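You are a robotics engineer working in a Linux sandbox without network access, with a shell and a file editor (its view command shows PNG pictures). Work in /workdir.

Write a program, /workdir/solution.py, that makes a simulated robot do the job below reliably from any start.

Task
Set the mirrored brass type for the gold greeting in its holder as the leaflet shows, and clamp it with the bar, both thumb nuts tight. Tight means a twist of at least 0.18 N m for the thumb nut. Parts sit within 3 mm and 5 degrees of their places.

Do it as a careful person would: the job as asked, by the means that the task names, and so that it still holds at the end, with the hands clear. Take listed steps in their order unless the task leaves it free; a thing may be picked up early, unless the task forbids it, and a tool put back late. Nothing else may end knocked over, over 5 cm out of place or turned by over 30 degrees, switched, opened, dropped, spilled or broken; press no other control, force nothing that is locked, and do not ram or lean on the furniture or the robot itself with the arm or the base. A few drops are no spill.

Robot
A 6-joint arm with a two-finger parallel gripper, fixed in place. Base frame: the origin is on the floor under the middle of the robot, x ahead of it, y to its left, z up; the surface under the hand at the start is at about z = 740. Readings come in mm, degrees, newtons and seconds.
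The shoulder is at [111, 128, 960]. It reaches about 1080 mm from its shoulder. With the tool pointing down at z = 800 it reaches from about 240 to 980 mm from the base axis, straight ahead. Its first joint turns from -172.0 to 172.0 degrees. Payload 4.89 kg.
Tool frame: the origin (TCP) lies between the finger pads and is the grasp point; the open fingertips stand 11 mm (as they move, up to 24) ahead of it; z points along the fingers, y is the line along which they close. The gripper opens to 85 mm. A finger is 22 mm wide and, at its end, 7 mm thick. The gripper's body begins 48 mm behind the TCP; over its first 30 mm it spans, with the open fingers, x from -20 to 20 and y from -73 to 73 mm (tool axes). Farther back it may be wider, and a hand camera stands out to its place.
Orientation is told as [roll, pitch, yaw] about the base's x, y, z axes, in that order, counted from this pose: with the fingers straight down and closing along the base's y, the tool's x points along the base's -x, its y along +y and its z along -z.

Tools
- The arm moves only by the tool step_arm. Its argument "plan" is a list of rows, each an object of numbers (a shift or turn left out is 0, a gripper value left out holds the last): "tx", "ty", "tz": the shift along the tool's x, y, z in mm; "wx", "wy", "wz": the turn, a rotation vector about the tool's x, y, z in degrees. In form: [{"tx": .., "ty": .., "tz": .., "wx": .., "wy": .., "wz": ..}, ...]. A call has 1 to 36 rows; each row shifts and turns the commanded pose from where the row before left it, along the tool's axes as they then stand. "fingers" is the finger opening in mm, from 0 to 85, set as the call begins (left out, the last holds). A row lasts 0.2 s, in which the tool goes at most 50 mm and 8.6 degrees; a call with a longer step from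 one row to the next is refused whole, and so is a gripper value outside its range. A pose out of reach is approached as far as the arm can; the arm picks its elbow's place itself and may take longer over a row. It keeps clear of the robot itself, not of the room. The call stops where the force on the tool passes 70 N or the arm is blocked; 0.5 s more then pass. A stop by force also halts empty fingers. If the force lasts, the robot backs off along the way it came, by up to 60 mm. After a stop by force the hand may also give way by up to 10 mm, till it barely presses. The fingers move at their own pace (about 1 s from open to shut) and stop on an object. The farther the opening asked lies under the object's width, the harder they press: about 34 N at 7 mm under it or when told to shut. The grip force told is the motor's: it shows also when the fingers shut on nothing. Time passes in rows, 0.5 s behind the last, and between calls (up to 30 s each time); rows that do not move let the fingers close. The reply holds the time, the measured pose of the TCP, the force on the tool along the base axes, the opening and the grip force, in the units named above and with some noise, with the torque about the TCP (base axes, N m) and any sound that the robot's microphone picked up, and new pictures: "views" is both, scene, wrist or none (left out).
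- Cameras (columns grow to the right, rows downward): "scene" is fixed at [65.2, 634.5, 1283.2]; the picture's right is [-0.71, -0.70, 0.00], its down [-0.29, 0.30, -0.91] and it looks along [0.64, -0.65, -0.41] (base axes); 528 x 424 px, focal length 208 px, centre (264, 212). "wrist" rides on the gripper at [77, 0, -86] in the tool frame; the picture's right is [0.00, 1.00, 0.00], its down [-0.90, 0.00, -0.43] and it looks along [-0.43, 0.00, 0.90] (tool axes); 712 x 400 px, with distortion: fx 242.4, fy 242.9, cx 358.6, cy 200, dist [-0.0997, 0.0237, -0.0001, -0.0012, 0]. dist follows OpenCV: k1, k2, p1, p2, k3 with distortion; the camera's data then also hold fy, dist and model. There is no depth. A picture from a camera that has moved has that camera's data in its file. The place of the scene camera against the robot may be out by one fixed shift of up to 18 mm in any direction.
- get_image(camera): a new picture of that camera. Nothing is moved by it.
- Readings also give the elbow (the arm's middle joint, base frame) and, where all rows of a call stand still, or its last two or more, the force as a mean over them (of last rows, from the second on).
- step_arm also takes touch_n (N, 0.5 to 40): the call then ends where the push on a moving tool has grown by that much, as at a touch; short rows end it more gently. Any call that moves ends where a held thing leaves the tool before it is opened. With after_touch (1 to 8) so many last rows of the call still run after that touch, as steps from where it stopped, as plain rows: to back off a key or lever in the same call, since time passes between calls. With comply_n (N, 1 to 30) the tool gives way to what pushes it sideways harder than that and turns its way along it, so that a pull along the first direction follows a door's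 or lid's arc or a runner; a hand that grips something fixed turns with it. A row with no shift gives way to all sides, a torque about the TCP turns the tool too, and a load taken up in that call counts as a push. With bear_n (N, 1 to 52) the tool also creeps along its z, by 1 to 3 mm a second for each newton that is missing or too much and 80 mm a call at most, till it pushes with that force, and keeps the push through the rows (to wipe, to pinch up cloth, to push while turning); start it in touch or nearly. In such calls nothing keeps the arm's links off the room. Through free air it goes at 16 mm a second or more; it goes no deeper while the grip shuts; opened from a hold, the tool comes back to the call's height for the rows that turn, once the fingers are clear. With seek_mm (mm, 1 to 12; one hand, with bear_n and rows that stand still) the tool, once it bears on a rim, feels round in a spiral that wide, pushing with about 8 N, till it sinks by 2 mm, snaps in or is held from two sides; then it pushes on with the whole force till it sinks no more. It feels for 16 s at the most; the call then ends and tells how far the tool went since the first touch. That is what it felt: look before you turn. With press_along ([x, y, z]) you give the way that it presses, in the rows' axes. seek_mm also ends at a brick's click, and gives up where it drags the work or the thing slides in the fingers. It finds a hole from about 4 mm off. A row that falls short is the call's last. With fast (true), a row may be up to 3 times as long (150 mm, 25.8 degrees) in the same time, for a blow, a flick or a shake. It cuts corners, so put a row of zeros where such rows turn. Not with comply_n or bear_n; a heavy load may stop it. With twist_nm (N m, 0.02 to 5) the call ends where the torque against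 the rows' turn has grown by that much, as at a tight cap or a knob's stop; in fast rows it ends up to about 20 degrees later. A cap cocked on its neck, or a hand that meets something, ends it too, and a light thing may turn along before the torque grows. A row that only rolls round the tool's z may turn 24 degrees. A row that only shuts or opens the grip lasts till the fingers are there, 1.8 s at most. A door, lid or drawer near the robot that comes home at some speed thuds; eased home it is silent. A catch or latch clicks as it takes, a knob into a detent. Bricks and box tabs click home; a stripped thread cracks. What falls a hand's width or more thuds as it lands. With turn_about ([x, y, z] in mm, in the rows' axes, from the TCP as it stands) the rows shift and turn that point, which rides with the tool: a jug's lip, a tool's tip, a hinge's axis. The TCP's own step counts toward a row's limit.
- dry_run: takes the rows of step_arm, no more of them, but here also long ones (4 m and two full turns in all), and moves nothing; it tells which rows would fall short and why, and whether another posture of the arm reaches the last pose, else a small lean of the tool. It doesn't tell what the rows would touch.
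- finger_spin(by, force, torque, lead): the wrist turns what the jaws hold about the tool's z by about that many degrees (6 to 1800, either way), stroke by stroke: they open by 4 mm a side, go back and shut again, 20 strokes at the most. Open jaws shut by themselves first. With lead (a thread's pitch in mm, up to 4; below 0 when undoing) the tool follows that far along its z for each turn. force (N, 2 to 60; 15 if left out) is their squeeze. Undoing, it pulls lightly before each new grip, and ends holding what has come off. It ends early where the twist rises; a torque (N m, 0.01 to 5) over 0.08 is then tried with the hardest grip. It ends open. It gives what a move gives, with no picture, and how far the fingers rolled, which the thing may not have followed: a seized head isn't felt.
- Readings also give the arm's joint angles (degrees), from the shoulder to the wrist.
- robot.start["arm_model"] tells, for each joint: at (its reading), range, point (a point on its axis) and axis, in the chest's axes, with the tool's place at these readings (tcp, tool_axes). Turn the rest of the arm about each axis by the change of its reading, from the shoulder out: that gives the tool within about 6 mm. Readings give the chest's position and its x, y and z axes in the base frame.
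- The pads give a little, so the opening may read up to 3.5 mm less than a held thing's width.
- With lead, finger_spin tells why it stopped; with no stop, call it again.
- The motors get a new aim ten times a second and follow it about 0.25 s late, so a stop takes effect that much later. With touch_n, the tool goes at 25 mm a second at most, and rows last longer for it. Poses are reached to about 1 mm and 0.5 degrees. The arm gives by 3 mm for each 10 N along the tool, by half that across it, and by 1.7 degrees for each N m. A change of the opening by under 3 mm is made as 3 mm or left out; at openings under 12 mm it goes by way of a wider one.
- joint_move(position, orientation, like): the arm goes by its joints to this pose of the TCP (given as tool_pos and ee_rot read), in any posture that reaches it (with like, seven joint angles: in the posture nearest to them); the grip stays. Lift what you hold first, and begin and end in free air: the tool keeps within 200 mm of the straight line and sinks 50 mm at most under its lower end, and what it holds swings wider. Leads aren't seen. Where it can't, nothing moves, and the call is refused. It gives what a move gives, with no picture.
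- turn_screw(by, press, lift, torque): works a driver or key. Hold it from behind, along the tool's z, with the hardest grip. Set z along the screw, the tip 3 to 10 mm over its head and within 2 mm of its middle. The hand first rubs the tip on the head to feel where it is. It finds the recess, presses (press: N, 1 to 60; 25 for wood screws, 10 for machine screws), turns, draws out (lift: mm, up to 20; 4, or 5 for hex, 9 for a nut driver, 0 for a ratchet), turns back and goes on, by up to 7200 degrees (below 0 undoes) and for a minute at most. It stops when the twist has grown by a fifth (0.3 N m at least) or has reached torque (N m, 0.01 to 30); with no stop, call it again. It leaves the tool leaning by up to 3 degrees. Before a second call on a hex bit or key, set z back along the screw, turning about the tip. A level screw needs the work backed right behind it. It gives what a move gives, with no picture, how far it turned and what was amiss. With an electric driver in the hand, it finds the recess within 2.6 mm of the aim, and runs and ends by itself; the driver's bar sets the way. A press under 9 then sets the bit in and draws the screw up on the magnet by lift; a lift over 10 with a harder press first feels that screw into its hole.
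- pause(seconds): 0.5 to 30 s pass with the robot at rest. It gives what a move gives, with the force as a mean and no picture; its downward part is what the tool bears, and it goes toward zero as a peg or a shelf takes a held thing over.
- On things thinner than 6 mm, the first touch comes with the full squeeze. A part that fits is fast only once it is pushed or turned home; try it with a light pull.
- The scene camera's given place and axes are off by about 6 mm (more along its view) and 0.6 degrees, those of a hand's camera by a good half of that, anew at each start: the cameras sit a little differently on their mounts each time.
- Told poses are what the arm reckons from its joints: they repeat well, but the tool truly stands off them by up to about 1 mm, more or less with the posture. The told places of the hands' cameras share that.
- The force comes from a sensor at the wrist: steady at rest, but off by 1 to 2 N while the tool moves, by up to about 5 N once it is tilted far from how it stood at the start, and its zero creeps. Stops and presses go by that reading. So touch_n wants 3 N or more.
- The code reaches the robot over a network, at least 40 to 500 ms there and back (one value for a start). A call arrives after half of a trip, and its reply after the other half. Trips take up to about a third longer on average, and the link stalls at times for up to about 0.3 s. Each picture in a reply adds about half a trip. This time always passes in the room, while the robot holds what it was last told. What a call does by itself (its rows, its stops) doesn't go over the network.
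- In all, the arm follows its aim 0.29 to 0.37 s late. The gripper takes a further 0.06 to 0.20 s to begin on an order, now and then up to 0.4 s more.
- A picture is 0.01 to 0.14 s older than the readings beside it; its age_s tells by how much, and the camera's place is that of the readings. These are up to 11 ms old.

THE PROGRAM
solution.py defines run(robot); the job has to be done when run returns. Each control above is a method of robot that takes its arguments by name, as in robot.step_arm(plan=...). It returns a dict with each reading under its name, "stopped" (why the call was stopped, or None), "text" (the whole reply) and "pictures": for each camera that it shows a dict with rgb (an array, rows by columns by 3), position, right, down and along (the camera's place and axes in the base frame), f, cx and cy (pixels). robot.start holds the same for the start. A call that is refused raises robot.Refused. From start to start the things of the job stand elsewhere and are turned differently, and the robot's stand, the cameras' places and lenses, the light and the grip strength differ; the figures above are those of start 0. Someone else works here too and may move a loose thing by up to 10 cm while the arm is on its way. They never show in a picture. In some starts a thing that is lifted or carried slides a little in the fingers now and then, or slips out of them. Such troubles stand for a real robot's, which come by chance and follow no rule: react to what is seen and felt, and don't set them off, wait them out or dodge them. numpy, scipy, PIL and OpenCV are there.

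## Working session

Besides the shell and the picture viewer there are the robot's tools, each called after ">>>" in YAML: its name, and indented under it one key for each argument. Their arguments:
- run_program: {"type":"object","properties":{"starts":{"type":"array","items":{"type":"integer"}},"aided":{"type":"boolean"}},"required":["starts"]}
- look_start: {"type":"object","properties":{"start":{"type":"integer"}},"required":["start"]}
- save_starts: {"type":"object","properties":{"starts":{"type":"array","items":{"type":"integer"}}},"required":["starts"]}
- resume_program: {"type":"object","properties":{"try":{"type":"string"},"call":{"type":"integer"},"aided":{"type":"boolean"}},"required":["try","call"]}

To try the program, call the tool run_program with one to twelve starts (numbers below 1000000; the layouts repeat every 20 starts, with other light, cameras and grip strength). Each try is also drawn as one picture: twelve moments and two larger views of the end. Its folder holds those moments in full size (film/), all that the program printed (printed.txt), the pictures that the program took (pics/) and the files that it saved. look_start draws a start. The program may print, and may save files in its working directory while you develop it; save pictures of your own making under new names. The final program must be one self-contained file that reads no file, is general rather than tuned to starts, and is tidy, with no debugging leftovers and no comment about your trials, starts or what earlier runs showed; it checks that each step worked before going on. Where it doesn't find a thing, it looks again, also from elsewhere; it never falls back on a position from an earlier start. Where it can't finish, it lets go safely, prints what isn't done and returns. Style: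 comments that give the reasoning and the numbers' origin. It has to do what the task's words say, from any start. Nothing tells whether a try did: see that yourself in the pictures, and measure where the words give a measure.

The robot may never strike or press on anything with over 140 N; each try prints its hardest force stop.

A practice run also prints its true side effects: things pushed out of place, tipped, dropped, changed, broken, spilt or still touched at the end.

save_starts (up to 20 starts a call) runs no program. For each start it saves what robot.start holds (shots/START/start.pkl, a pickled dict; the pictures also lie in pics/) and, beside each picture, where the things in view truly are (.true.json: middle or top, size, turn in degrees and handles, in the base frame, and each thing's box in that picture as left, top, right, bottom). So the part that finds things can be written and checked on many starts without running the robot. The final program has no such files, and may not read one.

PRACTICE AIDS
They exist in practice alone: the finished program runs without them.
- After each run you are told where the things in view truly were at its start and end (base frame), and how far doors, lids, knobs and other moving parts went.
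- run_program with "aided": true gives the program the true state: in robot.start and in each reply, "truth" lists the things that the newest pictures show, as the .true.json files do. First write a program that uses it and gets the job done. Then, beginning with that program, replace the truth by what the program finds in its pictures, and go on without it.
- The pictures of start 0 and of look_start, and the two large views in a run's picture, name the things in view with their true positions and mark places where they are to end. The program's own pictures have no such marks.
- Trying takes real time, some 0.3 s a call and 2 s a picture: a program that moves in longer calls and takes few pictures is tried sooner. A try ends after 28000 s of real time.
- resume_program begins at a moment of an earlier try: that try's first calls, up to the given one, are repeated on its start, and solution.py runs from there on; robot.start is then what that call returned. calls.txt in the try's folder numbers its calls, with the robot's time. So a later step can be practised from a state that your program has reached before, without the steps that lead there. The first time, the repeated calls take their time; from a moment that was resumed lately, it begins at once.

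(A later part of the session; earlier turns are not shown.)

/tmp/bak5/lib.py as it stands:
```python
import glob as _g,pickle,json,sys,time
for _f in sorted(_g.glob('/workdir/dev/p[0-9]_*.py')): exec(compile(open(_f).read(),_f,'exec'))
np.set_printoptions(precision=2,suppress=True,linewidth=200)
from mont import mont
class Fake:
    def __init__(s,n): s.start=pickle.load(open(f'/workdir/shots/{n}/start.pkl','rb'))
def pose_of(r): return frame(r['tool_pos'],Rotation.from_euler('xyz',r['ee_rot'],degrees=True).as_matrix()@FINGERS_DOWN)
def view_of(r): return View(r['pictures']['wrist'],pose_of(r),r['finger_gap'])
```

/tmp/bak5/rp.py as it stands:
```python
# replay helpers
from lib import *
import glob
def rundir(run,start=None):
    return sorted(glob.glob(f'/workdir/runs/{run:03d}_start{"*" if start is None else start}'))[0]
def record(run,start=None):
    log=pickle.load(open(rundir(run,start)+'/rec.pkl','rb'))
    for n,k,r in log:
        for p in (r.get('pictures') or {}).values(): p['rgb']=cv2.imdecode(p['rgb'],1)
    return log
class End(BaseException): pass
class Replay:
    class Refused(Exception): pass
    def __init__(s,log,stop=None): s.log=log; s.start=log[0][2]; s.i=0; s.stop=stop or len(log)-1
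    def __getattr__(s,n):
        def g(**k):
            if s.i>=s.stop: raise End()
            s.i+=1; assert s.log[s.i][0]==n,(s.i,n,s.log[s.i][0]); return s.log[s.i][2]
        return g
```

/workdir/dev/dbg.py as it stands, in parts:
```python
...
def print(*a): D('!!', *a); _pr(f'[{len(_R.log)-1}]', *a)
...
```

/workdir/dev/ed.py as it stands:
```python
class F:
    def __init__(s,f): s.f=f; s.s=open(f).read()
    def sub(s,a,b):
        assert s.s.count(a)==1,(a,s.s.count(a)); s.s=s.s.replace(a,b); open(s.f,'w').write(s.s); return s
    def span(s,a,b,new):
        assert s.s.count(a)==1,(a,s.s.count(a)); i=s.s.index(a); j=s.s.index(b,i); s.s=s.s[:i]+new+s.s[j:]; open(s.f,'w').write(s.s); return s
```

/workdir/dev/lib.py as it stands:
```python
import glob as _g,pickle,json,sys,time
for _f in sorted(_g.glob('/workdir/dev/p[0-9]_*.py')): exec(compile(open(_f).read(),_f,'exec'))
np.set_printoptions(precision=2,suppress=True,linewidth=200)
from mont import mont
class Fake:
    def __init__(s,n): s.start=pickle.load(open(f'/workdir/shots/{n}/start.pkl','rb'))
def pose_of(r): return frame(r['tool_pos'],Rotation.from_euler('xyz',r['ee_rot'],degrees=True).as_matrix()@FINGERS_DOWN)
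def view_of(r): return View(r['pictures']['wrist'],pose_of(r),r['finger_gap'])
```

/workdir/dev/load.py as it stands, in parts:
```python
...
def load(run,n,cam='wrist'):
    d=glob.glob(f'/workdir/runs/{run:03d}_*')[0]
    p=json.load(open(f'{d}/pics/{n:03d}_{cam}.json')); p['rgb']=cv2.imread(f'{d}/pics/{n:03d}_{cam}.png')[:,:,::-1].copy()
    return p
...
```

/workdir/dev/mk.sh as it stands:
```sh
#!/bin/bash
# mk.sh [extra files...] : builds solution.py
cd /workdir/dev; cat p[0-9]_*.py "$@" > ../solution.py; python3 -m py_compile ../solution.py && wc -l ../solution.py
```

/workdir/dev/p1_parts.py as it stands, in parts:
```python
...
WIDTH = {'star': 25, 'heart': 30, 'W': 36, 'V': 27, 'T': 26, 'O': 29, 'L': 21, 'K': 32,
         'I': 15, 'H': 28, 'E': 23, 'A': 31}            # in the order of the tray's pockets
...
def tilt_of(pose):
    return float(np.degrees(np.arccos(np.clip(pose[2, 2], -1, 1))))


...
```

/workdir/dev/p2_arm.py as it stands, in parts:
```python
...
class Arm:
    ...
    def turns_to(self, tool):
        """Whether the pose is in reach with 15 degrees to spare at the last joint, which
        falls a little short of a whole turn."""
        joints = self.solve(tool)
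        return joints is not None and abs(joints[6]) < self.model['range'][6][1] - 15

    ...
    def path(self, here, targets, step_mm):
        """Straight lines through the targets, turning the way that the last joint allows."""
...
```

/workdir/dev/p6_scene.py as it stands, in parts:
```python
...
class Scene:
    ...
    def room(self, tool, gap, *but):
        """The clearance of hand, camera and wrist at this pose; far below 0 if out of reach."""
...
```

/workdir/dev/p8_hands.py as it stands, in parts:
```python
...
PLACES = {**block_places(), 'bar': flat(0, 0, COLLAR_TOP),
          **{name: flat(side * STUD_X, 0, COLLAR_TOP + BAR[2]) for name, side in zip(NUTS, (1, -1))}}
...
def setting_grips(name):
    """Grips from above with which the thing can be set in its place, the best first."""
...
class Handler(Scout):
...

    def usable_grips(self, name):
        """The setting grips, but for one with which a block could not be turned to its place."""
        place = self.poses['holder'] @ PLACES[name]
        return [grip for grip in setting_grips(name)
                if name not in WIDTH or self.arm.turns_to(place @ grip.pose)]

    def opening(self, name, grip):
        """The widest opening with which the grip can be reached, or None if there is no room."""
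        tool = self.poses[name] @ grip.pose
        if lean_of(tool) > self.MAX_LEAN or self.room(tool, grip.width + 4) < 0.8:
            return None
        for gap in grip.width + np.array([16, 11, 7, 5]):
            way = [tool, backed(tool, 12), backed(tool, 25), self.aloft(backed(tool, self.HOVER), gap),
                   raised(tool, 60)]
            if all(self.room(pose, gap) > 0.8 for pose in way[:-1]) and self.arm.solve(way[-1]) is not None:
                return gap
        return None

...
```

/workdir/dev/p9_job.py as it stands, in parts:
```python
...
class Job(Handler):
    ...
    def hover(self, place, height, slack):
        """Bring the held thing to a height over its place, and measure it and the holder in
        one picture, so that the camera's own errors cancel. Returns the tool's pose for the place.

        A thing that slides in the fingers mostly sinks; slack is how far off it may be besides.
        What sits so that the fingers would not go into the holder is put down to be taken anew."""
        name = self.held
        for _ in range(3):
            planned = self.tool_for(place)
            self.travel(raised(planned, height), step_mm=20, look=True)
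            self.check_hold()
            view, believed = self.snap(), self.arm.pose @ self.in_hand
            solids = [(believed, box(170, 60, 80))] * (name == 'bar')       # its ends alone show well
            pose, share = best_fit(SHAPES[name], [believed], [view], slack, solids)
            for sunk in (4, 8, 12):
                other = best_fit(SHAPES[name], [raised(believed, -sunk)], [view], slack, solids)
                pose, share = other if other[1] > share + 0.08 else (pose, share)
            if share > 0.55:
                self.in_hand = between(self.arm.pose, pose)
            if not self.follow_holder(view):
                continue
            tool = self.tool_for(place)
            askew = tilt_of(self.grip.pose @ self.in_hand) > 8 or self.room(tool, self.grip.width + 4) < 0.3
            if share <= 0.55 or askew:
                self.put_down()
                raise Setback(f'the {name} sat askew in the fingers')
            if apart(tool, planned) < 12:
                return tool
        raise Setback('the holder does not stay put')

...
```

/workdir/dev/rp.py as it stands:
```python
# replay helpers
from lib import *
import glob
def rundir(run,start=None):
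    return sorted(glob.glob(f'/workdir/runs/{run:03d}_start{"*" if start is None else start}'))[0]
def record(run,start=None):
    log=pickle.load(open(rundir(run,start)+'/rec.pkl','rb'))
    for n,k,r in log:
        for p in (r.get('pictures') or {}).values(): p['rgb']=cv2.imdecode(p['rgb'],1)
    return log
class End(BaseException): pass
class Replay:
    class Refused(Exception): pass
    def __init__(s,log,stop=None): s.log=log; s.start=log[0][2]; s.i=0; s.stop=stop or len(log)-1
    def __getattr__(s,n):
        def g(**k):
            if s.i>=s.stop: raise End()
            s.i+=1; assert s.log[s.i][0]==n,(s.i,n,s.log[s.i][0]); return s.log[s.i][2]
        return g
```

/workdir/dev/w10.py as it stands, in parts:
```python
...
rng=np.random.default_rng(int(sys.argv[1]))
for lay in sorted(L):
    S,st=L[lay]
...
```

```bash
cd /workdir/dev && python3 - <<'E'
from ed import F
f=F('p8_hands.py')
f.span('''    def usable_grips(self, name):''','''    def opening(self, name, grip):''','''    def usable_grips(self, name):
        """The setting grips. A block goes in one way round only, so a grip is left out if
        with it the wrist would not turn to the place, or the camera would meet the leaflet."""
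        def fitness(grip):
            tool = self.poses['holder'] @ PLACES[name] @ grip.pose
            return self.arm.turns_to(tool), min(1.0, self.room(tool, grip.width + 4, *PLACES))

        grips = setting_grips(name)
        return [grip for grip in grips if name not in WIDTH or fitness(grip) == max(map(fitness, grips))]

''')
f=F('p9_job.py')
f.sub('''            askew = tilt_of(self.grip.pose @ self.in_hand) > 8 or self.room(tool, self.grip.width + 4) < 0.3
            if share <= 0.55 or askew:
''','''            cramped = self.room(tool, self.grip.width + 4, 'leaflet') < 0.3
            if share <= 0.55 or cramped or tilt_of(self.grip.pose @ self.in_hand) > 8:
''')
E
sed -i 's/for lay in sorted(L):/for lay in map(int,sys.argv[2:]):/' w10.py; time python3 w10.py 1 6 0; ./mk.sh dbg.py
```

```text
[0, 1, 2, 3, 4, 5, 6, 7, 8, 9, 10, 11, 12, 13, 14, 15, 16, 17, 18, 19]
6 [  1.7   2.1 -15. ] [(10, 'second nut', -13.5), (30, 'second nut', -1.4), (150, 'second nut', -5.7), (170, 'second nut', -15.0)]
0 [2.5 2.1 3.6] []
2196 ../solution.py
real	0m44.238s
user	0m44.054s
sys	0m0.208s
```

>>> run_program:
  starts: [400,401,402,403,404,405,406,407,408,409,410,411]

```text
start 400: the program ran to its end; ended at 1088 s after 305 calls; force stops 0; side effects: none; picture: runs/051_start400/film.png
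truly, at the start (base frame, mm): type holder middle [686.0, 180.0, 760.0], turned 17.0 degrees; brass star block middle [510.0, 228.0, 756.0], turned -132.0 degrees; letter w block middle [441.0, 377.0, 763.0], turned -45.0 degrees; letter i block middle [434.0, 304.0, 756.0], turned 43.0 degrees; letter t block middle [583.0, 350.0, 763.0], turned -45.0 degrees; letter h block middle [599.0, 450.0, 763.0], turned -45.0 degrees; letter l block middle [499.0, 435.0, 763.0], turned -45.0 degrees; letter o block middle [541.0, 392.0, 763.0], turned -45.0 degrees; letter v block middle [398.0, 419.0, 763.0], turned -45.0 degrees; letter e block middle [556.0, 493.0, 763.0], turned -45.0 degrees; brass heart block middle [483.0, 334.0, 763.0], turned -45.0 degrees; clamp bar middle [874.0, 49.0, 764.0], turned 44.0 degrees; thumb nut middle [883.0, 135.0, 751.0], turned -102.0 degrees; thumb nut middle [1034.0, 71.0, 752.0], turned 170.0 degrees; type board middle [520.0, 414.0, 746.0], turned -45.0 degrees; letter k block middle [456.0, 477.0, 763.0], turned -45.0 degrees
truly, at the end (base frame, mm): type holder middle [686.0, 180.0, 760.0], turned 17.0 degrees; brass star block middle [642.0, 144.0, 768.0], turned -163.0 degrees; letter w block middle [671.0, 152.0, 768.0], turned -163.0 degrees; letter i block middle [695.0, 160.0, 768.0], turned -163.0 degrees; letter t block middle [715.0, 166.0, 768.0], turned -163.0 degrees; letter h block middle [741.0, 174.0, 768.0], turned -163.0 degrees; letter l block middle [627.0, 186.0, 768.0], turned -163.0 degrees; letter o block middle [651.0, 193.0, 768.0], turned -163.0 degrees; letter v block middle [678.0, 201.0, 768.0], turned -163.0 degrees; letter e block middle [702.0, 208.0, 768.0], turned -163.0 degrees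; brass heart block middle [727.0, 216.0, 768.0], turned -163.0 degrees; clamp bar middle [687.0, 181.0, 765.0], turned 17.0 degrees; thumb nut middle [586.0, 150.0, 776.0], turned 105.0 degrees; thumb nut middle [787.0, 211.0, 776.0], turned 55.0 degrees; leaflet middle [910.0, 398.0, 873.0], turned -45.0 degrees; clamp board middle [894.0, 27.0, 749.0], turned -46.0 degrees
[187] Setback: stopped in row 4: the held thing left the tool; the commanded pose is now the measured one
[203] Setback: stopped in row 4: the held thing left the tool; the commanded pose is now the measured one
[305] The type is set and clamped, both nuts tight.

start 401: the program ran to its end; ended at 977 s after 275 calls; force stops 0; side effects: none; picture: runs/051_start401/film.png
truly, at the start (base frame, mm): type holder middle [666.0, 190.0, 760.0], turned 35.0 degrees; brass star block middle [505.0, 256.0, 763.0], turned -55.0 degrees; letter w block middle [436.0, 355.0, 763.0], turned -55.0 degrees; letter i block middle [639.0, 351.0, 763.0], turned -55.0 degrees; letter t block middle [572.0, 304.0, 763.0], turned -55.0 degrees; letter h block middle [605.0, 400.0, 763.0], turned -55.0 degrees; letter l block middle [503.0, 402.0, 763.0], turned -55.0 degrees; letter o block middle [538.0, 353.0, 763.0], turned -55.0 degrees; letter v block middle [402.0, 404.0, 763.0], turned -55.0 degrees; letter e block middle [570.0, 449.0, 763.0], turned -55.0 degrees; brass heart block middle [471.0, 306.0, 763.0], turned -55.0 degrees; clamp bar middle [862.0, 61.0, 764.0], turned 43.0 degrees; thumb nut middle [1020.0, 110.0, 746.0], turned 78.0 degrees; thumb nut middle [926.0, 197.0, 746.0], turned 139.0 degrees; type board middle [521.0, 377.0, 746.0], turned -55.0 degrees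; letter k block middle [469.0, 451.0, 763.0], turned -55.0 degrees
truly, at the end (base frame, mm): type holder middle [666.0, 190.0, 760.0], turned 35.0 degrees; brass star block middle [635.0, 141.0, 768.0], turned -145.0 degrees; letter w block middle [660.0, 159.0, 768.0], turned -145.0 degrees; letter i block middle [681.0, 174.0, 768.0], turned -145.0 degrees; letter t block middle [698.0, 185.0, 768.0], turned -145.0 degrees; letter h block middle [720.0, 201.0, 768.0], turned -145.0 degrees; letter l block middle [608.0, 177.0, 768.0], turned -145.0 degrees; letter o block middle [628.0, 191.0, 768.0], turned -145.0 degrees; letter v block middle [651.0, 207.0, 768.0], turned -145.0 degrees; letter e block middle [672.0, 222.0, 768.0], turned -145.0 degrees; brass heart block middle [694.0, 237.0, 768.0], turned -145.0 degrees; clamp bar middle [666.0, 191.0, 765.0], turned 35.0 degrees; thumb nut middle [580.0, 130.0, 776.0], turned 65.0 degrees; thumb nut middle [752.0, 250.0, 776.0], turned 0.0 degrees; type board middle [521.0, 377.0, 746.0], turned -55.0 degrees; leaflet middle [905.0, 396.0, 873.0], turned -45.0 degrees
[275] The type is set and clamped, both nuts tight.

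start 402: the program ran to its end; ended at 961 s after 262 calls; force stops 0; side effects: none; picture: runs/051_start402/film.png
truly, at the start (base frame, mm): type holder middle [682.0, 309.0, 760.0], turned 75.0 degrees; brass star block middle [485.0, 430.0, 763.0], turned -45.0 degrees; letter w block middle [401.0, 516.0, 763.0], turned -45.0 degrees; letter i block middle [601.0, 546.0, 763.0], turned -45.0 degrees; letter t block middle [543.0, 488.0, 763.0], turned -45.0 degrees; letter h block middle [559.0, 589.0, 763.0], turned -45.0 degrees; letter l block middle [459.0, 573.0, 763.0], turned -45.0 degrees; letter o block middle [501.0, 531.0, 763.0], turned -45.0 degrees; letter v block middle [358.0, 558.0, 763.0], turned -45.0 degrees; letter e block middle [517.0, 631.0, 763.0], turned -45.0 degrees; brass heart block middle [443.0, 473.0, 763.0], turned -45.0 degrees; clamp bar middle [866.0, 209.0, 764.0], turned 45.0 degrees; thumb nut middle [883.0, 94.0, 755.0], turned 102.0 degrees; thumb nut middle [907.0, 310.0, 755.0], turned -42.0 degrees; letter k block middle [416.0, 616.0, 763.0], turned -45.0 degrees; type board middle [480.0, 552.0, 746.0], turned -45.0 degrees
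truly, at the end (base frame, mm): type holder middle [682.0, 309.0, 760.0], turned 75.0 degrees; brass star block middle [690.0, 252.0, 768.0], turned -105.0 degrees; letter w block middle [698.0, 281.0, 768.0], turned -105.0 degrees; letter i block middle [704.0, 306.0, 768.0], turned -105.0 degrees; letter t block middle [710.0, 326.0, 768.0], turned -105.0 degrees; letter h block middle [717.0, 352.0, 768.0], turned -105.0 degrees; letter l block middle [646.0, 261.0, 768.0], turned -105.0 degrees; letter o block middle [653.0, 286.0, 768.0], turned -105.0 degrees; letter v block middle [660.0, 313.0, 768.0], turned -105.0 degrees; letter e block middle [666.0, 337.0, 768.0], turned -105.0 degrees; brass heart block middle [673.0, 362.0, 768.0], turned -105.0 degrees; clamp bar middle [682.0, 309.0, 765.0], turned 75.0 degrees; thumb nut middle [655.0, 208.0, 776.0], turned 131.0 degrees; thumb nut middle [710.0, 410.0, 776.0], turned -152.0 degrees; clamp board middle [887.0, 187.0, 749.0], turned -45.0 degrees; leaflet middle [875.0, 552.0, 873.0], turned -42.0 degrees
[262] The type is set and clamped, both nuts tight.

start 403: the program ran to its end; ended at 1064 s after 289 calls; force stops 0; side effects: none; picture: runs/051_start403/film.png
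truly, at the start (base frame, mm): type holder middle [663.0, 270.0, 760.0], turned -149.0 degrees; brass star block middle [528.0, 351.0, 763.0], turned -39.0 degrees; letter w block middle [435.0, 427.0, 763.0], turned -39.0 degrees; letter i block middle [632.0, 479.0, 763.0], turned -39.0 degrees; letter t block middle [580.0, 415.0, 763.0], turned -39.0 degrees; letter h block middle [586.0, 517.0, 763.0], turned -39.0 degrees; letter l block middle [487.0, 491.0, 763.0], turned -39.0 degrees; letter o block middle [534.0, 453.0, 763.0], turned -39.0 degrees; letter v block middle [389.0, 465.0, 763.0], turned -39.0 degrees; letter e block middle [539.0, 554.0, 763.0], turned -39.0 degrees; brass heart block middle [482.0, 389.0, 763.0], turned -39.0 degrees; clamp bar middle [881.0, 133.0, 764.0], turned 46.0 degrees; letter k block middle [441.0, 529.0, 763.0], turned -39.0 degrees; orange t-shirt middle [143.0, 735.0, 776.0], its own corners (two of the hem, then the upper outer ends) [[203.0, 682.0, 745.0], [146.0, 727.0, 745.0], [178.0, 839.0, 745.0], [128.0, 641.0, 745.0]], the middle of its top edge [100.0, 810.0, 749.0], 20% lying open; garment tub middle [152.0, 739.0, 782.0], turned 45.0 degrees
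truly, at the end (base frame, mm): type holder middle [663.0, 270.0, 760.0], turned -149.0 degrees; brass star block middle [629.0, 223.0, 768.0], turned -149.0 degrees; letter w block middle [655.0, 239.0, 768.0], turned -149.0 degrees; letter i block middle [677.0, 253.0, 768.0], turned -149.0 degrees; letter t block middle [694.0, 263.0, 768.0], turned -149.0 degrees; letter h block middle [717.0, 277.0, 768.0], turned -149.0 degrees; letter l block middle [604.0, 261.0, 768.0], turned -149.0 degrees; letter o block middle [625.0, 274.0, 768.0], turned -149.0 degrees; letter v block middle [649.0, 288.0, 768.0], turned -149.0 degrees; letter e block middle [671.0, 301.0, 768.0], turned -149.0 degrees; brass heart block middle [694.0, 315.0, 768.0], turned -149.0 degrees; clamp bar middle [663.0, 271.0, 765.0], turned 31.0 degrees; thumb nut middle [753.0, 324.0, 776.0], turned -153.0 degrees; thumb nut middle [573.0, 216.0, 776.0], turned 110.0 degrees; type board middle [510.0, 472.0, 746.0], turned -39.0 degrees; leaflet middle [905.0, 466.0, 873.0], turned -45.0 degrees
[289] The type is set and clamped, both nuts tight.

start 404: the program ran to its end; ended at 967 s after 276 calls; force stops 0; side effects: none; picture: runs/051_start404/film.png
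truly, at the start (base frame, mm): type holder middle [626.0, 293.0, 760.0], turned 94.0 degrees; brass star block middle [451.0, 396.0, 763.0], turned -48.0 degrees; letter w block middle [371.0, 486.0, 763.0], turned -48.0 degrees; letter i block middle [574.0, 505.0, 763.0], turned -48.0 degrees; letter t block middle [513.0, 450.0, 763.0], turned -48.0 degrees; letter h block middle [534.0, 550.0, 763.0], turned -48.0 degrees; letter l block middle [433.0, 540.0, 763.0], turned -48.0 degrees; letter o block middle [473.0, 495.0, 763.0], turned -48.0 degrees; letter v block middle [332.0, 530.0, 763.0], turned -48.0 degrees; letter e block middle [494.0, 595.0, 763.0], turned -48.0 degrees; brass heart block middle [411.0, 441.0, 763.0], turned -48.0 degrees; clamp bar middle [847.0, 168.0, 764.0], turned 47.0 degrees; thumb nut middle [932.0, 191.0, 755.0], turned 40.0 degrees; thumb nut middle [978.0, 165.0, 755.0], turned 139.0 degrees; type board middle [453.0, 518.0, 746.0], turned -48.0 degrees; letter k block middle [393.0, 585.0, 763.0], turned -48.0 degrees
truly, at the end (base frame, mm): type holder middle [626.0, 293.0, 760.0], turned 94.0 degrees; brass star block middle [652.0, 241.0, 768.0], turned -86.0 degrees; letter w block middle [650.0, 272.0, 768.0], turned -86.0 degrees; letter i block middle [648.0, 297.0, 768.0], turned -86.0 degrees; letter t block middle [647.0, 318.0, 768.0], turned -86.0 degrees; letter h block middle [645.0, 345.0, 768.0], turned -86.0 degrees; letter l block middle [607.0, 237.0, 768.0], turned -86.0 degrees; letter o block middle [605.0, 261.0, 768.0], turned -86.0 degrees; letter v block middle [604.0, 289.0, 768.0], turned -86.0 degrees; letter e block middle [602.0, 314.0, 768.0], turned -86.0 degrees; brass heart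 block middle [600.0, 341.0, 768.0], turned -86.0 degrees; clamp bar middle [625.0, 293.0, 765.0], turned 94.0 degrees; thumb nut middle [633.0, 188.0, 776.0], turned 72.0 degrees; thumb nut middle [619.0, 398.0, 776.0], turned -83.0 degrees; leaflet middle [870.0, 502.0, 873.0], turned -45.0 degrees; type board middle [453.0, 518.0, 746.0], turned -48.0 degrees
[276] The type is set and clamped, both nuts tight.

start 405: the program ran to its end; ended at 1024 s after 288 calls; force stops 0; side effects: none; picture: runs/051_start405/film.png
truly, at the start (base frame, mm): type holder middle [712.0, 275.0, 760.0], turned 67.0 degrees; brass star block middle [561.0, 398.0, 763.0], turned -45.0 degrees; letter w block middle [476.0, 483.0, 763.0], turned -45.0 degrees; letter i block middle [740.0, 511.0, 756.0], turned -32.0 degrees; letter t block middle [619.0, 456.0, 763.0], turned -45.0 degrees; letter h block middle [634.0, 556.0, 763.0], turned -45.0 degrees; letter l block middle [534.0, 541.0, 763.0], turned -45.0 degrees; letter o block middle [576.0, 499.0, 763.0], turned -45.0 degrees; letter v block middle [433.0, 525.0, 763.0], turned -45.0 degrees; letter e block middle [592.0, 599.0, 763.0], turned -45.0 degrees; brass heart block middle [518.0, 441.0, 763.0], turned -45.0 degrees; clamp bar middle [902.0, 173.0, 764.0], turned 45.0 degrees; thumb nut middle [1030.0, 183.0, 755.0], turned -151.0 degrees; thumb nut middle [951.0, 66.0, 752.0], turned -165.0 degrees
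truly, at the end (base frame, mm): type holder middle [712.0, 275.0, 760.0], turned 67.0 degrees; brass star block middle [712.0, 217.0, 768.0], turned -113.0 degrees; letter w block middle [723.0, 245.0, 768.0], turned -113.0 degrees; letter i block middle [733.0, 269.0, 768.0], turned -113.0 degrees; letter t block middle [741.0, 288.0, 768.0], turned -113.0 degrees; letter h block middle [751.0, 313.0, 768.0], turned -113.0 degrees; letter l block middle [669.0, 233.0, 768.0], turned -113.0 degrees; letter o block middle [679.0, 256.0, 768.0], turned -113.0 degrees; letter v block middle [690.0, 282.0, 768.0], turned -113.0 degrees; letter e block middle [700.0, 305.0, 768.0], turned -113.0 degrees; brass heart block middle [710.0, 329.0, 768.0], turned -113.0 degrees; clamp bar middle [711.0, 275.0, 765.0], turned 67.0 degrees; thumb nut middle [752.0, 372.0, 776.0], turned 105.0 degrees; thumb nut middle [671.0, 178.0, 776.0], turned -93.0 degrees; clamp board middle [923.0, 152.0, 749.0], turned -45.0 degrees; leaflet middle [931.0, 516.0, 873.0], turned -44.0 degrees
[288] The type is set and clamped, both nuts tight.

start 406: the program ran to its end; ended at 1049 s after 265 calls; force stops 0; side effects: none; picture: runs/051_start406/film.png
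truly, at the start (base frame, mm): type holder middle [683.0, -271.0, 760.0], turned 86.0 degrees; brass star block middle [504.0, -48.0, 763.0], turned -98.0 degrees; letter w block middle [521.0, 71.0, 763.0], turned -98.0 degrees; letter i block middle [666.0, -72.0, 763.0], turned -98.0 degrees; letter t block middle [585.0, -60.0, 763.0], turned -98.0 degrees; letter h block middle [674.0, -12.0, 763.0], turned -98.0 degrees; letter l block middle [602.0, 59.0, 763.0], turned -98.0 degrees; letter o block middle [593.0, -1.0, 763.0], turned -98.0 degrees; letter v block middle [530.0, 130.0, 763.0], turned -98.0 degrees; letter e block middle [683.0, 47.0, 763.0], turned -98.0 degrees; brass heart block middle [512.0, 11.0, 763.0], turned -98.0 degrees; clamp bar middle [610.0, -488.0, 764.0], turned 6.0 degrees; thumb nut middle [563.0, -530.0, 755.0], turned -161.0 degrees; clamp board middle [613.0, -518.0, 749.0], turned -84.0 degrees
truly, at the end (base frame, mm): type holder middle [683.0, -271.0, 760.0], turned 86.0 degrees; brass star block middle [664.0, -216.0, 768.0], turned 86.0 degrees; letter w block middle [662.0, -246.0, 768.0], turned 86.0 degrees; letter i block middle [661.0, -272.0, 768.0], turned 86.0 degrees; letter t block middle [659.0, -292.0, 768.0], turned 86.0 degrees; letter h block middle [658.0, -319.0, 768.0], turned 86.0 degrees; letter l block middle [709.0, -217.0, 768.0], turned 86.0 degrees; letter o block middle [707.0, -242.0, 768.0], turned 86.0 degrees; letter v block middle [706.0, -270.0, 768.0], turned 86.0 degrees; letter e block middle [704.0, -295.0, 768.0], turned 86.0 degrees; brass heart block middle [702.0, -321.0, 768.0], turned 86.0 degrees; clamp bar middle [684.0, -271.0, 765.0], turned 86.0 degrees; thumb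 nut middle [690.0, -166.0, 776.0], turned -119.0 degrees; thumb nut middle [676.0, -375.0, 776.0], turned 23.0 degrees; leaflet middle [868.0, -254.0, 873.0], turned -92.0 degrees; clamp board middle [613.0, -518.0, 749.0], turned -84.0 degrees
[265] The type is set and clamped, both nuts tight.

start 407: the program ran to its end; ended at 1034 s after 296 calls; force stops 0; side effects: none; picture: runs/051_start407/film.png
truly, at the start (base frame, mm): type holder middle [613.0, -282.0, 760.0], turned 23.0 degrees; brass star block middle [485.0, -115.0, 763.0], turned -92.0 degrees; letter w block middle [489.0, 5.0, 763.0], turned -92.0 degrees; letter i block middle [649.0, -121.0, 763.0], turned -92.0 degrees; letter t block middle [567.0, -118.0, 763.0], turned -92.0 degrees; letter h block middle [651.0, -61.0, 763.0], turned -92.0 degrees; letter l block middle [735.0, -14.0, 750.0], turned -4.0 degrees; letter o block middle [569.0, -58.0, 763.0], turned -92.0 degrees; letter v block middle [491.0, 65.0, 763.0], turned -92.0 degrees; letter e block middle [653.0, -1.0, 763.0], turned -92.0 degrees; brass heart block middle [487.0, -55.0, 763.0], turned -92.0 degrees; clamp bar middle [626.0, -519.0, 764.0], turned -6.0 degrees; thumb nut middle [614.0, -605.0, 755.0], turned -45.0 degrees; thumb nut middle [556.0, -575.0, 755.0], turned -64.0 degrees; letter k block middle [573.0, 62.0, 763.0], turned -92.0 degrees; letter a block middle [655.0, 59.0, 763.0], turned -92.0 degrees
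truly, at the end (base frame, mm): type holder middle [613.0, -282.0, 760.0], turned 23.0 degrees; brass star block middle [573.0, -323.0, 768.0], turned -157.0 degrees; letter w block middle [601.0, -311.0, 768.0], turned -157.0 degrees; letter i block middle [624.0, -301.0, 768.0], turned -157.0 degrees; letter t block middle [643.0, -293.0, 768.0], turned -157.0 degrees; letter h block middle [668.0, -283.0, 768.0], turned -157.0 degrees; letter l block middle [554.0, -283.0, 768.0], turned -157.0 degrees; letter o block middle [577.0, -273.0, 768.0], turned -157.0 degrees; letter v block middle [602.0, -262.0, 768.0], turned -157.0 degrees; letter e block middle [625.0, -252.0, 768.0], turned -157.0 degrees; brass heart block middle [650.0, -242.0, 768.0], turned -157.0 degrees; clamp bar middle [613.0, -281.0, 765.0], turned 23.0 degrees; thumb nut middle [516.0, -323.0, 776.0], turned -13.0 degrees; thumb nut middle [710.0, -241.0, 776.0], turned -140.0 degrees; leaflet middle [872.0, -316.0, 873.0], turned -89.0 degrees; type board middle [570.0, -28.0, 746.0], turned -92.0 degrees
[101] Setback: stopped in row 33: the held thing left the tool; the commanded pose is now the measured one
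[296] The type is set and clamped, both nuts tight.

start 408: the program ran to its end; ended at 988 s after 281 calls; force stops 0; side effects: none; picture: runs/051_start408/film.png
truly, at the start (base frame, mm): type holder middle [415.0, 552.0, 760.0], turned -65.0 degrees; brass star block middle [122.0, 473.0, 756.0], turned 90.0 degrees; letter w block middle [95.0, 528.0, 763.0], turned 0.0 degrees; letter i block middle [215.0, 692.0, 763.0], turned 0.0 degrees; letter t block middle [215.0, 610.0, 763.0], turned 0.0 degrees; letter h block middle [155.0, 692.0, 763.0], turned 0.0 degrees; letter l block middle [95.0, 610.0, 763.0], turned 0.0 degrees; letter o block middle [155.0, 610.0, 763.0], turned 0.0 degrees; letter v block middle [35.0, 528.0, 763.0], turned 0.0 degrees; letter e block middle [95.0, 692.0, 763.0], turned 0.0 degrees; brass heart block middle [155.0, 528.0, 763.0], turned 0.0 degrees; clamp bar middle [616.0, 622.0, 764.0], turned 89.0 degrees; thumb nut middle [558.0, 745.0, 746.0], turned -13.0 degrees; letter k block middle [35.0, 610.0, 763.0], turned 0.0 degrees; type board middle [125.0, 610.0, 746.0], turned 0.0 degrees; letter a block middle [35.0, 692.0, 763.0], turned 0.0 degrees
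truly, at the end (base frame, mm): type holder middle [415.0, 552.0, 760.0], turned -65.0 degrees; brass star block middle [458.0, 514.0, 768.0], turned -65.0 degrees; letter w block middle [445.0, 541.0, 768.0], turned -65.0 degrees; letter i block middle [434.0, 564.0, 768.0], turned -65.0 degrees; letter t block middle [425.0, 583.0, 768.0], turned -65.0 degrees; letter h block middle [413.0, 607.0, 768.0], turned -65.0 degrees; letter l block middle [419.0, 493.0, 768.0], turned -65.0 degrees; letter o block middle [408.0, 516.0, 768.0], turned -65.0 degrees; letter v block middle [396.0, 541.0, 768.0], turned -65.0 degrees; letter e block middle [385.0, 563.0, 768.0], turned -65.0 degrees; brass heart block middle [374.0, 587.0, 768.0], turned -64.0 degrees; clamp bar middle [415.0, 552.0, 765.0], turned 115.0 degrees; thumb nut middle [460.0, 458.0, 776.0], turned 1.0 degrees; thumb nut middle [370.0, 647.0, 776.0], turned -45.0 degrees; clamp board middle [646.0, 622.0, 749.0], turned -1.0 degrees; leaflet middle [410.0, 870.0, 873.0], turned 0.0 degrees
[281] The type is set and clamped, both nuts tight.

start 409: the program ran to its end; ended at 921 s after 256 calls; force stops 0; side effects: none; picture: runs/051_start409/film.png
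truly, at the start (base frame, mm): type holder middle [677.0, 328.0, 760.0], turned -122.0 degrees; brass star block middle [472.0, 455.0, 763.0], turned -47.0 degrees; letter w block middle [389.0, 543.0, 763.0], turned -47.0 degrees; letter i block middle [591.0, 568.0, 763.0], turned -47.0 degrees; letter t block middle [531.0, 511.0, 763.0], turned -47.0 degrees; letter h block middle [550.0, 611.0, 763.0], turned -47.0 degrees; letter l block middle [449.0, 599.0, 763.0], turned -47.0 degrees; letter o block middle [490.0, 555.0, 763.0], turned -47.0 degrees; letter v block middle [348.0, 586.0, 763.0], turned -47.0 degrees; letter e block middle [509.0, 655.0, 763.0], turned -47.0 degrees; brass heart block middle [431.0, 499.0, 763.0], turned -47.0 degrees; clamp bar middle [838.0, 230.0, 764.0], turned 52.0 degrees; thumb nut middle [921.0, 263.0, 755.0], turned 80.0 degrees; thumb nut middle [824.0, 296.0, 752.0], turned 92.0 degrees; clamp board middle [862.0, 212.0, 749.0], turned -38.0 degrees; type board middle [470.0, 577.0, 746.0], turned -47.0 degrees
truly, at the end (base frame, mm): type holder middle [677.0, 328.0, 760.0], turned -122.0 degrees; brass star block middle [668.0, 271.0, 768.0], turned -122.0 degrees; letter w block middle [684.0, 297.0, 768.0], turned -122.0 degrees; letter i block middle [698.0, 318.0, 768.0], turned -122.0 degrees; letter t block middle [709.0, 336.0, 768.0], turned -122.0 degrees; letter h block middle [723.0, 358.0, 768.0], turned -122.0 degrees; letter l block middle [629.0, 293.0, 768.0], turned -122.0 degrees; letter o block middle [642.0, 314.0, 768.0], turned -122.0 degrees; letter v block middle [657.0, 338.0, 768.0], turned -122.0 degrees; letter e block middle [670.0, 359.0, 768.0], turned -122.0 degrees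; brass heart block middle [685.0, 381.0, 768.0], turned -122.0 degrees; clamp bar middle [677.0, 328.0, 765.0], turned 58.0 degrees; thumb nut middle [622.0, 239.0, 776.0], turned 110.0 degrees; thumb nut middle [733.0, 417.0, 776.0], turned -116.0 degrees; clamp board middle [862.0, 212.0, 749.0], turned -38.0 degrees; leaflet middle [871.0, 572.0, 873.0], turned -45.0 degrees
[256] The type is set and clamped, both nuts tight.

start 410: the program ran to its end; ended at 904 s after 258 calls; force stops 0; side effects: none; picture: runs/051_start410/film.png
truly, at the start (base frame, mm): type holder middle [317.0, 619.0, 760.0], turned -45.0 degrees; brass star block middle [106.0, 521.0, 763.0], turned 0.0 degrees; letter w block middle [-14.0, 521.0, 763.0], turned 0.0 degrees; letter i block middle [105.0, 685.0, 763.0], turned 0.0 degrees; letter t block middle [105.0, 603.0, 763.0], turned 0.0 degrees; letter h block middle [45.0, 685.0, 763.0], turned 0.0 degrees; letter l block middle [-15.0, 603.0, 763.0], turned 0.0 degrees; letter o block middle [45.0, 603.0, 763.0], turned 0.0 degrees; letter v block middle [-74.0, 521.0, 763.0], turned 0.0 degrees; letter e block middle [-15.0, 685.0, 763.0], turned 0.0 degrees; brass heart block middle [46.0, 521.0, 763.0], turned 0.0 degrees; clamp bar middle [519.0, 608.0, 764.0], turned 88.0 degrees; thumb nut middle [555.0, 596.0, 755.0], turned 4.0 degrees; thumb nut middle [613.0, 605.0, 755.0], turned 35.0 degrees; type board middle [15.0, 603.0, 746.0], turned 0.0 degrees; letter k block middle [-75.0, 603.0, 763.0], turned 0.0 degrees
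truly, at the end (base frame, mm): type holder middle [317.0, 619.0, 760.0], turned -45.0 degrees; brass star block middle [370.0, 597.0, 768.0], turned -45.0 degrees; letter w block middle [348.0, 619.0, 768.0], turned -45.0 degrees; letter i block middle [330.0, 637.0, 768.0], turned -45.0 degrees; letter t block middle [316.0, 651.0, 768.0], turned -45.0 degrees; letter h block middle [297.0, 670.0, 768.0], turned -45.0 degrees; letter l block middle [340.0, 564.0, 768.0], turned -45.0 degrees; letter o block middle [322.0, 582.0, 768.0], turned -45.0 degrees; letter v block middle [302.0, 602.0, 768.0], turned -45.0 degrees; letter e block middle [285.0, 619.0, 768.0], turned -45.0 degrees; brass heart block middle [266.0, 638.0, 768.0], turned -45.0 degrees; clamp bar middle [316.0, 618.0, 765.0], turned 135.0 degrees; thumb nut middle [391.0, 545.0, 776.0], turned 31.0 degrees; thumb nut middle [242.0, 693.0, 776.0], turned -45.0 degrees; leaflet middle [308.0, 867.0, 873.0], turned -1.0 degrees; clamp board middle [549.0, 607.0, 749.0], turned -2.0 degrees
[258] The type is set and clamped, both nuts tight.

start 411: the program ran to its end; ended at 1161 s after 303 calls; force stops 0; side effects: none; picture: runs/051_start411/film.png
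truly, at the start (base frame, mm): type holder middle [618.0, -278.0, 760.0], turned -3.0 degrees; brass star block middle [516.0, -137.0, 763.0], turned -86.0 degrees; letter w block middle [507.0, -18.0, 763.0], turned -86.0 degrees; letter i block middle [680.0, -125.0, 763.0], turned -86.0 degrees; letter t block middle [598.0, -131.0, 763.0], turned -86.0 degrees; letter h block middle [675.0, -65.0, 763.0], turned -86.0 degrees; letter l block middle [589.0, -11.0, 763.0], turned -86.0 degrees; letter o block middle [594.0, -71.0, 763.0], turned -86.0 degrees; letter v block middle [503.0, 42.0, 763.0], turned -86.0 degrees; letter e block middle [671.0, -5.0, 763.0], turned -86.0 degrees; brass heart block middle [512.0, -78.0, 763.0], turned -86.0 degrees; clamp bar middle [605.0, -519.0, 764.0], turned -8.0 degrees; thumb nut middle [709.0, -633.0, 755.0], turned -15.0 degrees; thumb nut middle [634.0, -485.0, 755.0], turned -14.0 degrees; clamp board middle [601.0, -549.0, 749.0], turned -98.0 degrees
truly, at the end (base frame, mm): type holder middle [618.0, -279.0, 760.0], turned -3.0 degrees; brass star block middle [563.0, -298.0, 768.0], turned 177.0 degrees; letter w block middle [594.0, -300.0, 768.0], turned 177.0 degrees; letter i block middle [619.0, -301.0, 768.0], turned 177.0 degrees; letter t block middle [639.0, -302.0, 768.0], turned 176.0 degrees; letter h block middle [667.0, -304.0, 768.0], turned 176.0 degrees; letter l block middle [564.0, -253.0, 768.0], turned 177.0 degrees; letter o block middle [589.0, -254.0, 768.0], turned 177.0 degrees; letter v block middle [617.0, -256.0, 768.0], turned 177.0 degrees; letter e block middle [642.0, -258.0, 768.0], turned 177.0 degrees; brass heart block middle [668.0, -259.0, 768.0], turned 177.0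 degrees; clamp bar middle [618.0, -278.0, 765.0], turned -3.0 degrees; thumb nut middle [722.0, -285.0, 776.0], turned -152.0 degrees; thumb nut middle [513.0, -272.0, 776.0], turned 16.0 degrees; leaflet middle [874.0, -334.0, 873.0], turned -90.0 degrees; type board middle [591.0, -41.0, 746.0], turned -86.0 degrees
[39] Setback: stopped in row 4: the held thing left the tool; the commanded pose is now the measured one
[54] Setback: stopped in row 14: the held thing left the tool; the commanded pose is now the measured one
[303] The type is set and clamped, both nuts tight.
```

```bash
cd /workdir/dev && cat stats.py | head -30; python3 stats.py 51 2>&1 | tail -20; python3 - <<'E'
from rp import *
import os
for d in sorted(glob.glob('/workdir/runs/051_start*')):
    log=pickle.load(open(d+'/rec.pkl','rb'))
    j=np.array([r['joint angles'] for n,k,r in log]); oor=[i for i,(n,k,r) in enumerate(log) if 'out of reach' in r.get('text','')]
    tw=[(k['twist_nm'],bool(r['stopped']),round(r['moment'][2],2)) for n,k,r in log if 'twist_nm' in k]
    gf=max(r['gripper_force'] for n,k,r in log if 'twist_nm' in k)
    F=max(np.linalg.norm(r['force']) for n,k,r in log)
    print(os.path.basename(d)[4:],'j6 %.0f %.0f elbow %.0f'%(j[:,6].min(),j[:,6].max(),j[:,3].min()),oor,'grip',gf,'F %.0f'%F,' '.join(f"{'*' if s else ''}{m}{'L' if t<0.25 else ''}" for t,s,m in tw))
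E
```

```text
import re,glob,sys,numpy as np
for d in sorted(sum((glob.glob(f'/workdir/runs/{int(r):03d}_*') for r in sys.argv[1:]),[])):
    L=open(d+'/log.txt').read().split('\n'); step=None; z={'set_block':[],'run_nut_down':[],'fit_bar':[]}; last=None; conf=[]; hov=[]; bar=[]; nut=[]; grip=0
    for l in L:
        w=l.split()
        if len(w)<2: continue
        if w[1] in z or w[1]=='put_down': step=w[1]
        num=lambda s:[float(x) for x in re.findall(r'-?\d+\.?\d*',s)]
        if w[1] in('feel','seek') and step in z: last=num(l.split(']',1)[1])[2]
        if ('fit sits' in l or 'finger_spin' in l) and last is not None and step in z: z[step].append(last); last=None
        if 'fit confirm' in l: conf.append(float(w[-1]))
        if 'fit hover' in l: hov.append(float(w[-1]))
        if 'fit sits bar' in l: bar.append(float(w[-1]))
        if re.search('fit sits .* nut',l): nut.append(float(w[-1]))
        if 'STOP step_arm' in l and '0.26' in l: grip=float(w[-1])
    b=z['set_block']
    print(d[14:],'blk %.1f %.1f %.1f'%(min(b),np.median(b),max(b)),'bar',z['fit_bar'],'nut',z['run_nut_down'],'conf',sorted(conf)[:2],'hov',sorted(hov)[:2],'sitsbar',bar,'nut',min(nut or [0]),'grip',grip)
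051_start400 blk -1.1 -0.4 1.8 bar [20.9] nut [5.5] conf [0.48, 0.5] hov [0.16, 0.72] sitsbar [0.86, 0.87, 0.82] nut 0.78 grip 31.7
051_start401 blk -0.8 -0.5 0.2 bar [17.9] nut [6.0] conf [0.7, 0.71] hov [0.76, 0.81] sitsbar [0.98, 0.98, 0.86] nut 0.79 grip 34.7
051_start402 blk -0.9 -0.5 0.1 bar [19.1] nut [5.4, 5.5] conf [0.76, 0.77] hov [0.78, 0.8] sitsbar [0.92, 0.92, 0.81] nut 0.79 grip 33.7
051_start403 blk -0.3 0.0 1.4 bar [18.9] nut [] conf [0.73, 0.75] hov [0.81, 0.84] sitsbar [0.99, 0.99, 0.77] nut 0.83 grip 25.4
051_start404 blk -0.5 0.1 0.9 bar [18.2] nut [5.4] conf [0.71, 0.74] hov [0.81, 0.82] sitsbar [0.86, 0.86, 0.67] nut 0.79 grip 29.8
051_start405 blk -1.1 -0.6 -0.3 bar [17.1] nut [] conf [0.66, 0.72] hov [0.81, 0.83] sitsbar [0.92, 0.92, 0.86] nut 0.8 grip 40.9
051_start406 blk -0.7 0.4 3.0 bar [19.5] nut [6.4, 4.5] conf [0.62, 0.64] hov [0.74, 0.78] sitsbar [0.79, 0.79, 0.65] nut 0.74 grip 31.8
051_start407 blk -0.3 0.1 0.4 bar [18.2] nut [6.5, 5.8] conf [0.65, 0.69] hov [0.7, 0.73] sitsbar [0.88, 0.89, 0.82] nut 0.79 grip 26.9
051_start408 blk -1.7 -1.2 -0.7 bar [18.4] nut [5.4] conf [0.73, 0.77] hov [0.77, 0.8] sitsbar [0.93, 0.93, 0.85] nut 0.75 grip 37.9
051_start409 blk -1.3 -0.2 0.5 bar [18.8] nut [6.7, 6.0] conf [0.76, 0.77] hov [0.8, 0.81] sitsbar [0.93, 0.93, 0.82] nut 0.81 grip 40.8
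051_start410 blk -0.4 0.1 3.6 bar [19.5] nut [5.6, 5.9] conf [0.72, 0.73] hov [0.78, 0.78] sitsbar [0.95, 0.95, 0.76] nut 0.84 grip 31.6
051_start411 blk -0.5 0.0 0.3 bar [19.0] nut [6.5] conf [0.7, 0.72] hov [0.81, 0.84] sitsbar [0.97, 0.98, 0.78] nut 0.79 grip 40.5
start400 j6 -113 166 elbow 24 [] grip 32.1 F 4 0.01 0.07 *-0.24 0.19 *-0.14 *-0.16 *-0.06
start401 j6 -120 92 elbow 20 [] grip 35.3 F 5 0.01 0.1 *-0.24 0.17 *-0.1 *-0.23 *-0.24
start402 j6 -150 107 elbow 20 [] grip 34.2 F 5 0.03 0.12 *-0.18 0.22 *-0.1 *-0.15 *-0.17
start403 j6 -117 152 elbow 29 [] grip 26.0 F 5 0.05 0.01 *-0.17 *-0.11 *-0.16 *-0.12
start404 j6 -168 93 elbow 24 [] grip 30.1 F 4 0.01 0.1 *-0.14 0.2 *-0.23 *-0.01 *-0.2
start405 j6 -154 167 elbow 22 [] grip 40.9 F 4 0.03 0.11 *-0.15 *-0.2 *-0.23 *-0.19
start406 j6 -122 149 elbow 28 [] grip 32.2 F 5 0.03 0.11 *-0.16 0.2 *-0.19 *-0.16 *-0.15
start407 j6 -152 89 elbow 51 [] grip 27.3 F 6 0.05 0.12 *-0.04 0.19 *-0.1 *-0.04 *-0.06
start408 j6 -160 156 elbow 20 [] grip 38.2 F 5 0.05 0.16 *-0.16 0.2 *-0.22 *-0.24 *-0.24
start409 j6 -131 93 elbow 20 [] grip 42.1 F 4 0.05 0.17 *-0.15 *-0.11 *-0.27 *-0.1
start410 j6 -169 95 elbow 50 [] grip 32.1 F 5 0.03 0.16 *-0.1 *-0.14 *-0.17 *-0.17
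start411 j6 -127 88 elbow 22 [] grip 41.2 F 5 0.01 0.07 *-0.16 *-0.11 *-0.26 *-0.23
```

```bash
cd /workdir/dev && python3 - <<'E'
from rp import *
for st in (401,407):
    log=record(51,st)
    idx=[i for i,(n,k,r) in enumerate(log) if 'twist_nm' in k]
    for i in range(idx[0]-1,idx[-1]+2):
        n,k,r=log[i]
        if 'twist_nm' in k or 'twist_nm' in log[i-1][1] or (i+1<len(log) and 'twist_nm' in log[i+1][1]):
            print(i,{a:b for a,b in k.items() if a not in('plan','views')},r['t'],'yaw',r['ee_rot'][2],'M',r['moment'][2],'gap',r['finger_gap'],(r['stopped'] or '')[:150])
    print(log[idx[2]][2]['text'])
E
```

```text
231 {'fingers': 0.0} 849.7 yaw 60.2 M -0.02 gap 25.2 
232 {'twist_nm': 0.26} 856.4 yaw -29.7 M 0.01 gap 25.2 
233 {'fingers': 38.0} 858.2 yaw -29.7 M -0.02 gap 38.4 
235 {'fingers': 0.0} 863.7 yaw 60.1 M 0.01 gap 25.2 
236 {'twist_nm': 0.26} 870.5 yaw -29.6 M 0.1 gap 25.2 
237 {'fingers': 38.0} 872.0 yaw -29.7 M -0.01 gap 38.4 
239 {'fingers': 0.0} 877.5 yaw 60.1 M -0.02 gap 25.2 
240 {'twist_nm': 0.26} 883.9 yaw 15.1 M -0.24 gap 25.2 stopped in row 17: the torque grew by the amount asked; the commanded pose is now the measured one
241 {'fingers': 38.0} 885.6 yaw 15.8 M -0.03 gap 38.4 
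247 {'fingers': 0.0} 897.9 yaw 59.8 M 0.0 gap 25.7 
248 {'twist_nm': 0.26} 907.1 yaw -29.4 M 0.17 gap 25.7 
249 {'fingers': 38.0} 908.8 yaw -29.9 M 0.0 gap 38.4 
251 {'fingers': 0.0} 914.5 yaw 60.2 M 0.01 gap 25.7 
252 {'twist_nm': 0.26} 917.3 yaw 47.4 M -0.1 gap 25.2 stopped in row 5: the torque grew by the amount asked; the commanded pose is now the measured one
253 {'fingers': 38.0} 919.0 yaw 48.0 M -0.02 gap 38.4 
259 {'fingers': 0.0} 931.3 yaw 60.1 M 0.01 gap 25.9 
260 {'twist_nm': 0.26} 933.7 yaw 44.4 M -0.23 gap 25.2 stopped in row 7: the torque grew by the amount asked; the commanded pose is now the measured one
261 {'fingers': 38.0} 935.5 yaw 44.9 M -0.02 gap 38.4 
267 {'fingers': 0.0} 947.6 yaw 60.0 M -0.01 gap 25.7 
268 {'twist_nm': 0.26} 949.6 yaw 49.4 M -0.24 gap 25.2 stopped in row 5: the torque grew by the amount asked; the commanded pose is now the measured one
269 {'fingers': 38.0} 951.4 yaw 50.1 M -0.02 gap 38.4 
t: 883.9
tool_pos: [752.2, 250.1, 796.5]
ee_rot: [0.0, 0.1, 15.1]
force: [0.1, 0.5, 0.4]
moment: [-0.11, 0.05, -0.24]
finger_gap: 25.2
gripper_force: 34.8
joint angles: [9.4, 45.1, 0.0, 79.3, 124.3, 90.0, -5.7]
elbow: [355.9, 56.0, 1260.1]
joints allow a turn about the tool's z of: [180.0, -160.0]
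chest position: [0.0, -0.0, 960.0]
chest axes: [[1.0, 0.0, 0.0], [0.0, 1.0, 0.0], [0.0, 0.0, 1.0]]
stopped in row 17: the torque grew by the amount asked; the commanded pose is now the measured one
252 {'fingers': 0.0} 907.2 yaw 27.8 M 0.05 gap 25.6 
253 {'twist_nm': 0.26} 913.9 yaw -62.3 M 0.05 gap 25.6 
254 {'fingers': 38.0} 915.6 yaw -62.3 M 0.01 gap 38.0 
256 {'fingers': 0.0} 921.0 yaw 27.6 M 0.02 gap 25.6 
257 {'twist_nm': 0.26} 928.5 yaw -62.0 M 0.12 gap 25.6 
258 {'fingers': 38.0} 930.1 yaw -62.1 M 0.03 gap 38.0 
260 {'fingers': 0.0} 935.5 yaw 27.6 M 0.03 gap 25.6 
261 {'twist_nm': 0.26} 943.5 yaw -36.9 M -0.04 gap 25.3 stopped in row 23: the torque grew by the amount asked; the commanded pose is now the measured one
262 {'fingers': 38.0} 945.1 yaw -36.8 M 0.03 gap 38.4 
268 {'fingers': 0.0} 956.6 yaw 7.7 M 0.04 gap 25.6 
269 {'twist_nm': 0.26} 965.7 yaw -81.7 M 0.19 gap 25.3 
270 {'fingers': 38.0} 967.4 yaw -82.3 M 0.02 gap 38.4 
272 {'fingers': 0.0} 972.8 yaw 7.8 M 0.04 gap 25.3 
273 {'twist_nm': 0.26} 978.5 yaw -27.4 M -0.1 gap 25.3 stopped in row 14: the torque grew by the amount asked; the commanded pose is now the measured one
274 {'fingers': 38.0} 980.3 yaw -27.4 M 0.02 gap 38.4 
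280 {'fingers': 0.0} 992.2 yaw 28.0 M 0.0 gap 25.3 
281 {'twist_nm': 0.26} 993.5 yaw 22.9 M -0.04 gap 25.3 stopped in row 4: the torque grew by the amount asked; the commanded pose is now the measured one
282 {'fingers': 38.0} 995.2 yaw 22.9 M 0.05 gap 38.4 
288 {'fingers': 0.0} 1007.2 yaw 8.0 M 0.04 gap 25.6 
289 {'twist_nm': 0.26} 1008.6 yaw 0.8 M -0.06 gap 25.3 stopped in row 4: the torque grew by the amount asked; the commanded pose is now the measured one
290 {'fingers': 38.0} 1010.1 yaw 1.3 M 0.04 gap 38.4 
t: 943.5
tool_pos: [710.0, -241.4, 796.9]
ee_rot: [-0.1, -0.1, -36.9]
force: [0.5, 0.7, -0.4]
moment: [-0.11, 0.11, -0.04]
finger_gap: 25.3
gripper_force: 26.9
joint angles: [-31.5, 40.2, 0.0, 88.6, 128.9, 90.1, 5.4]
elbow: [298.1, -137.3, 1284.0]
joints allow a turn about the tool's z of: [170.0, -180.0]
chest position: [-0.1, 0.1, 960.0]
chest axes: [[1.0, 0.0, 0.0], [0.0, 1.0, 0.0], [0.0, 0.0, 1.0]]
stopped in row 23: the torque grew by the amount asked; the commanded pose is now the measured one
```

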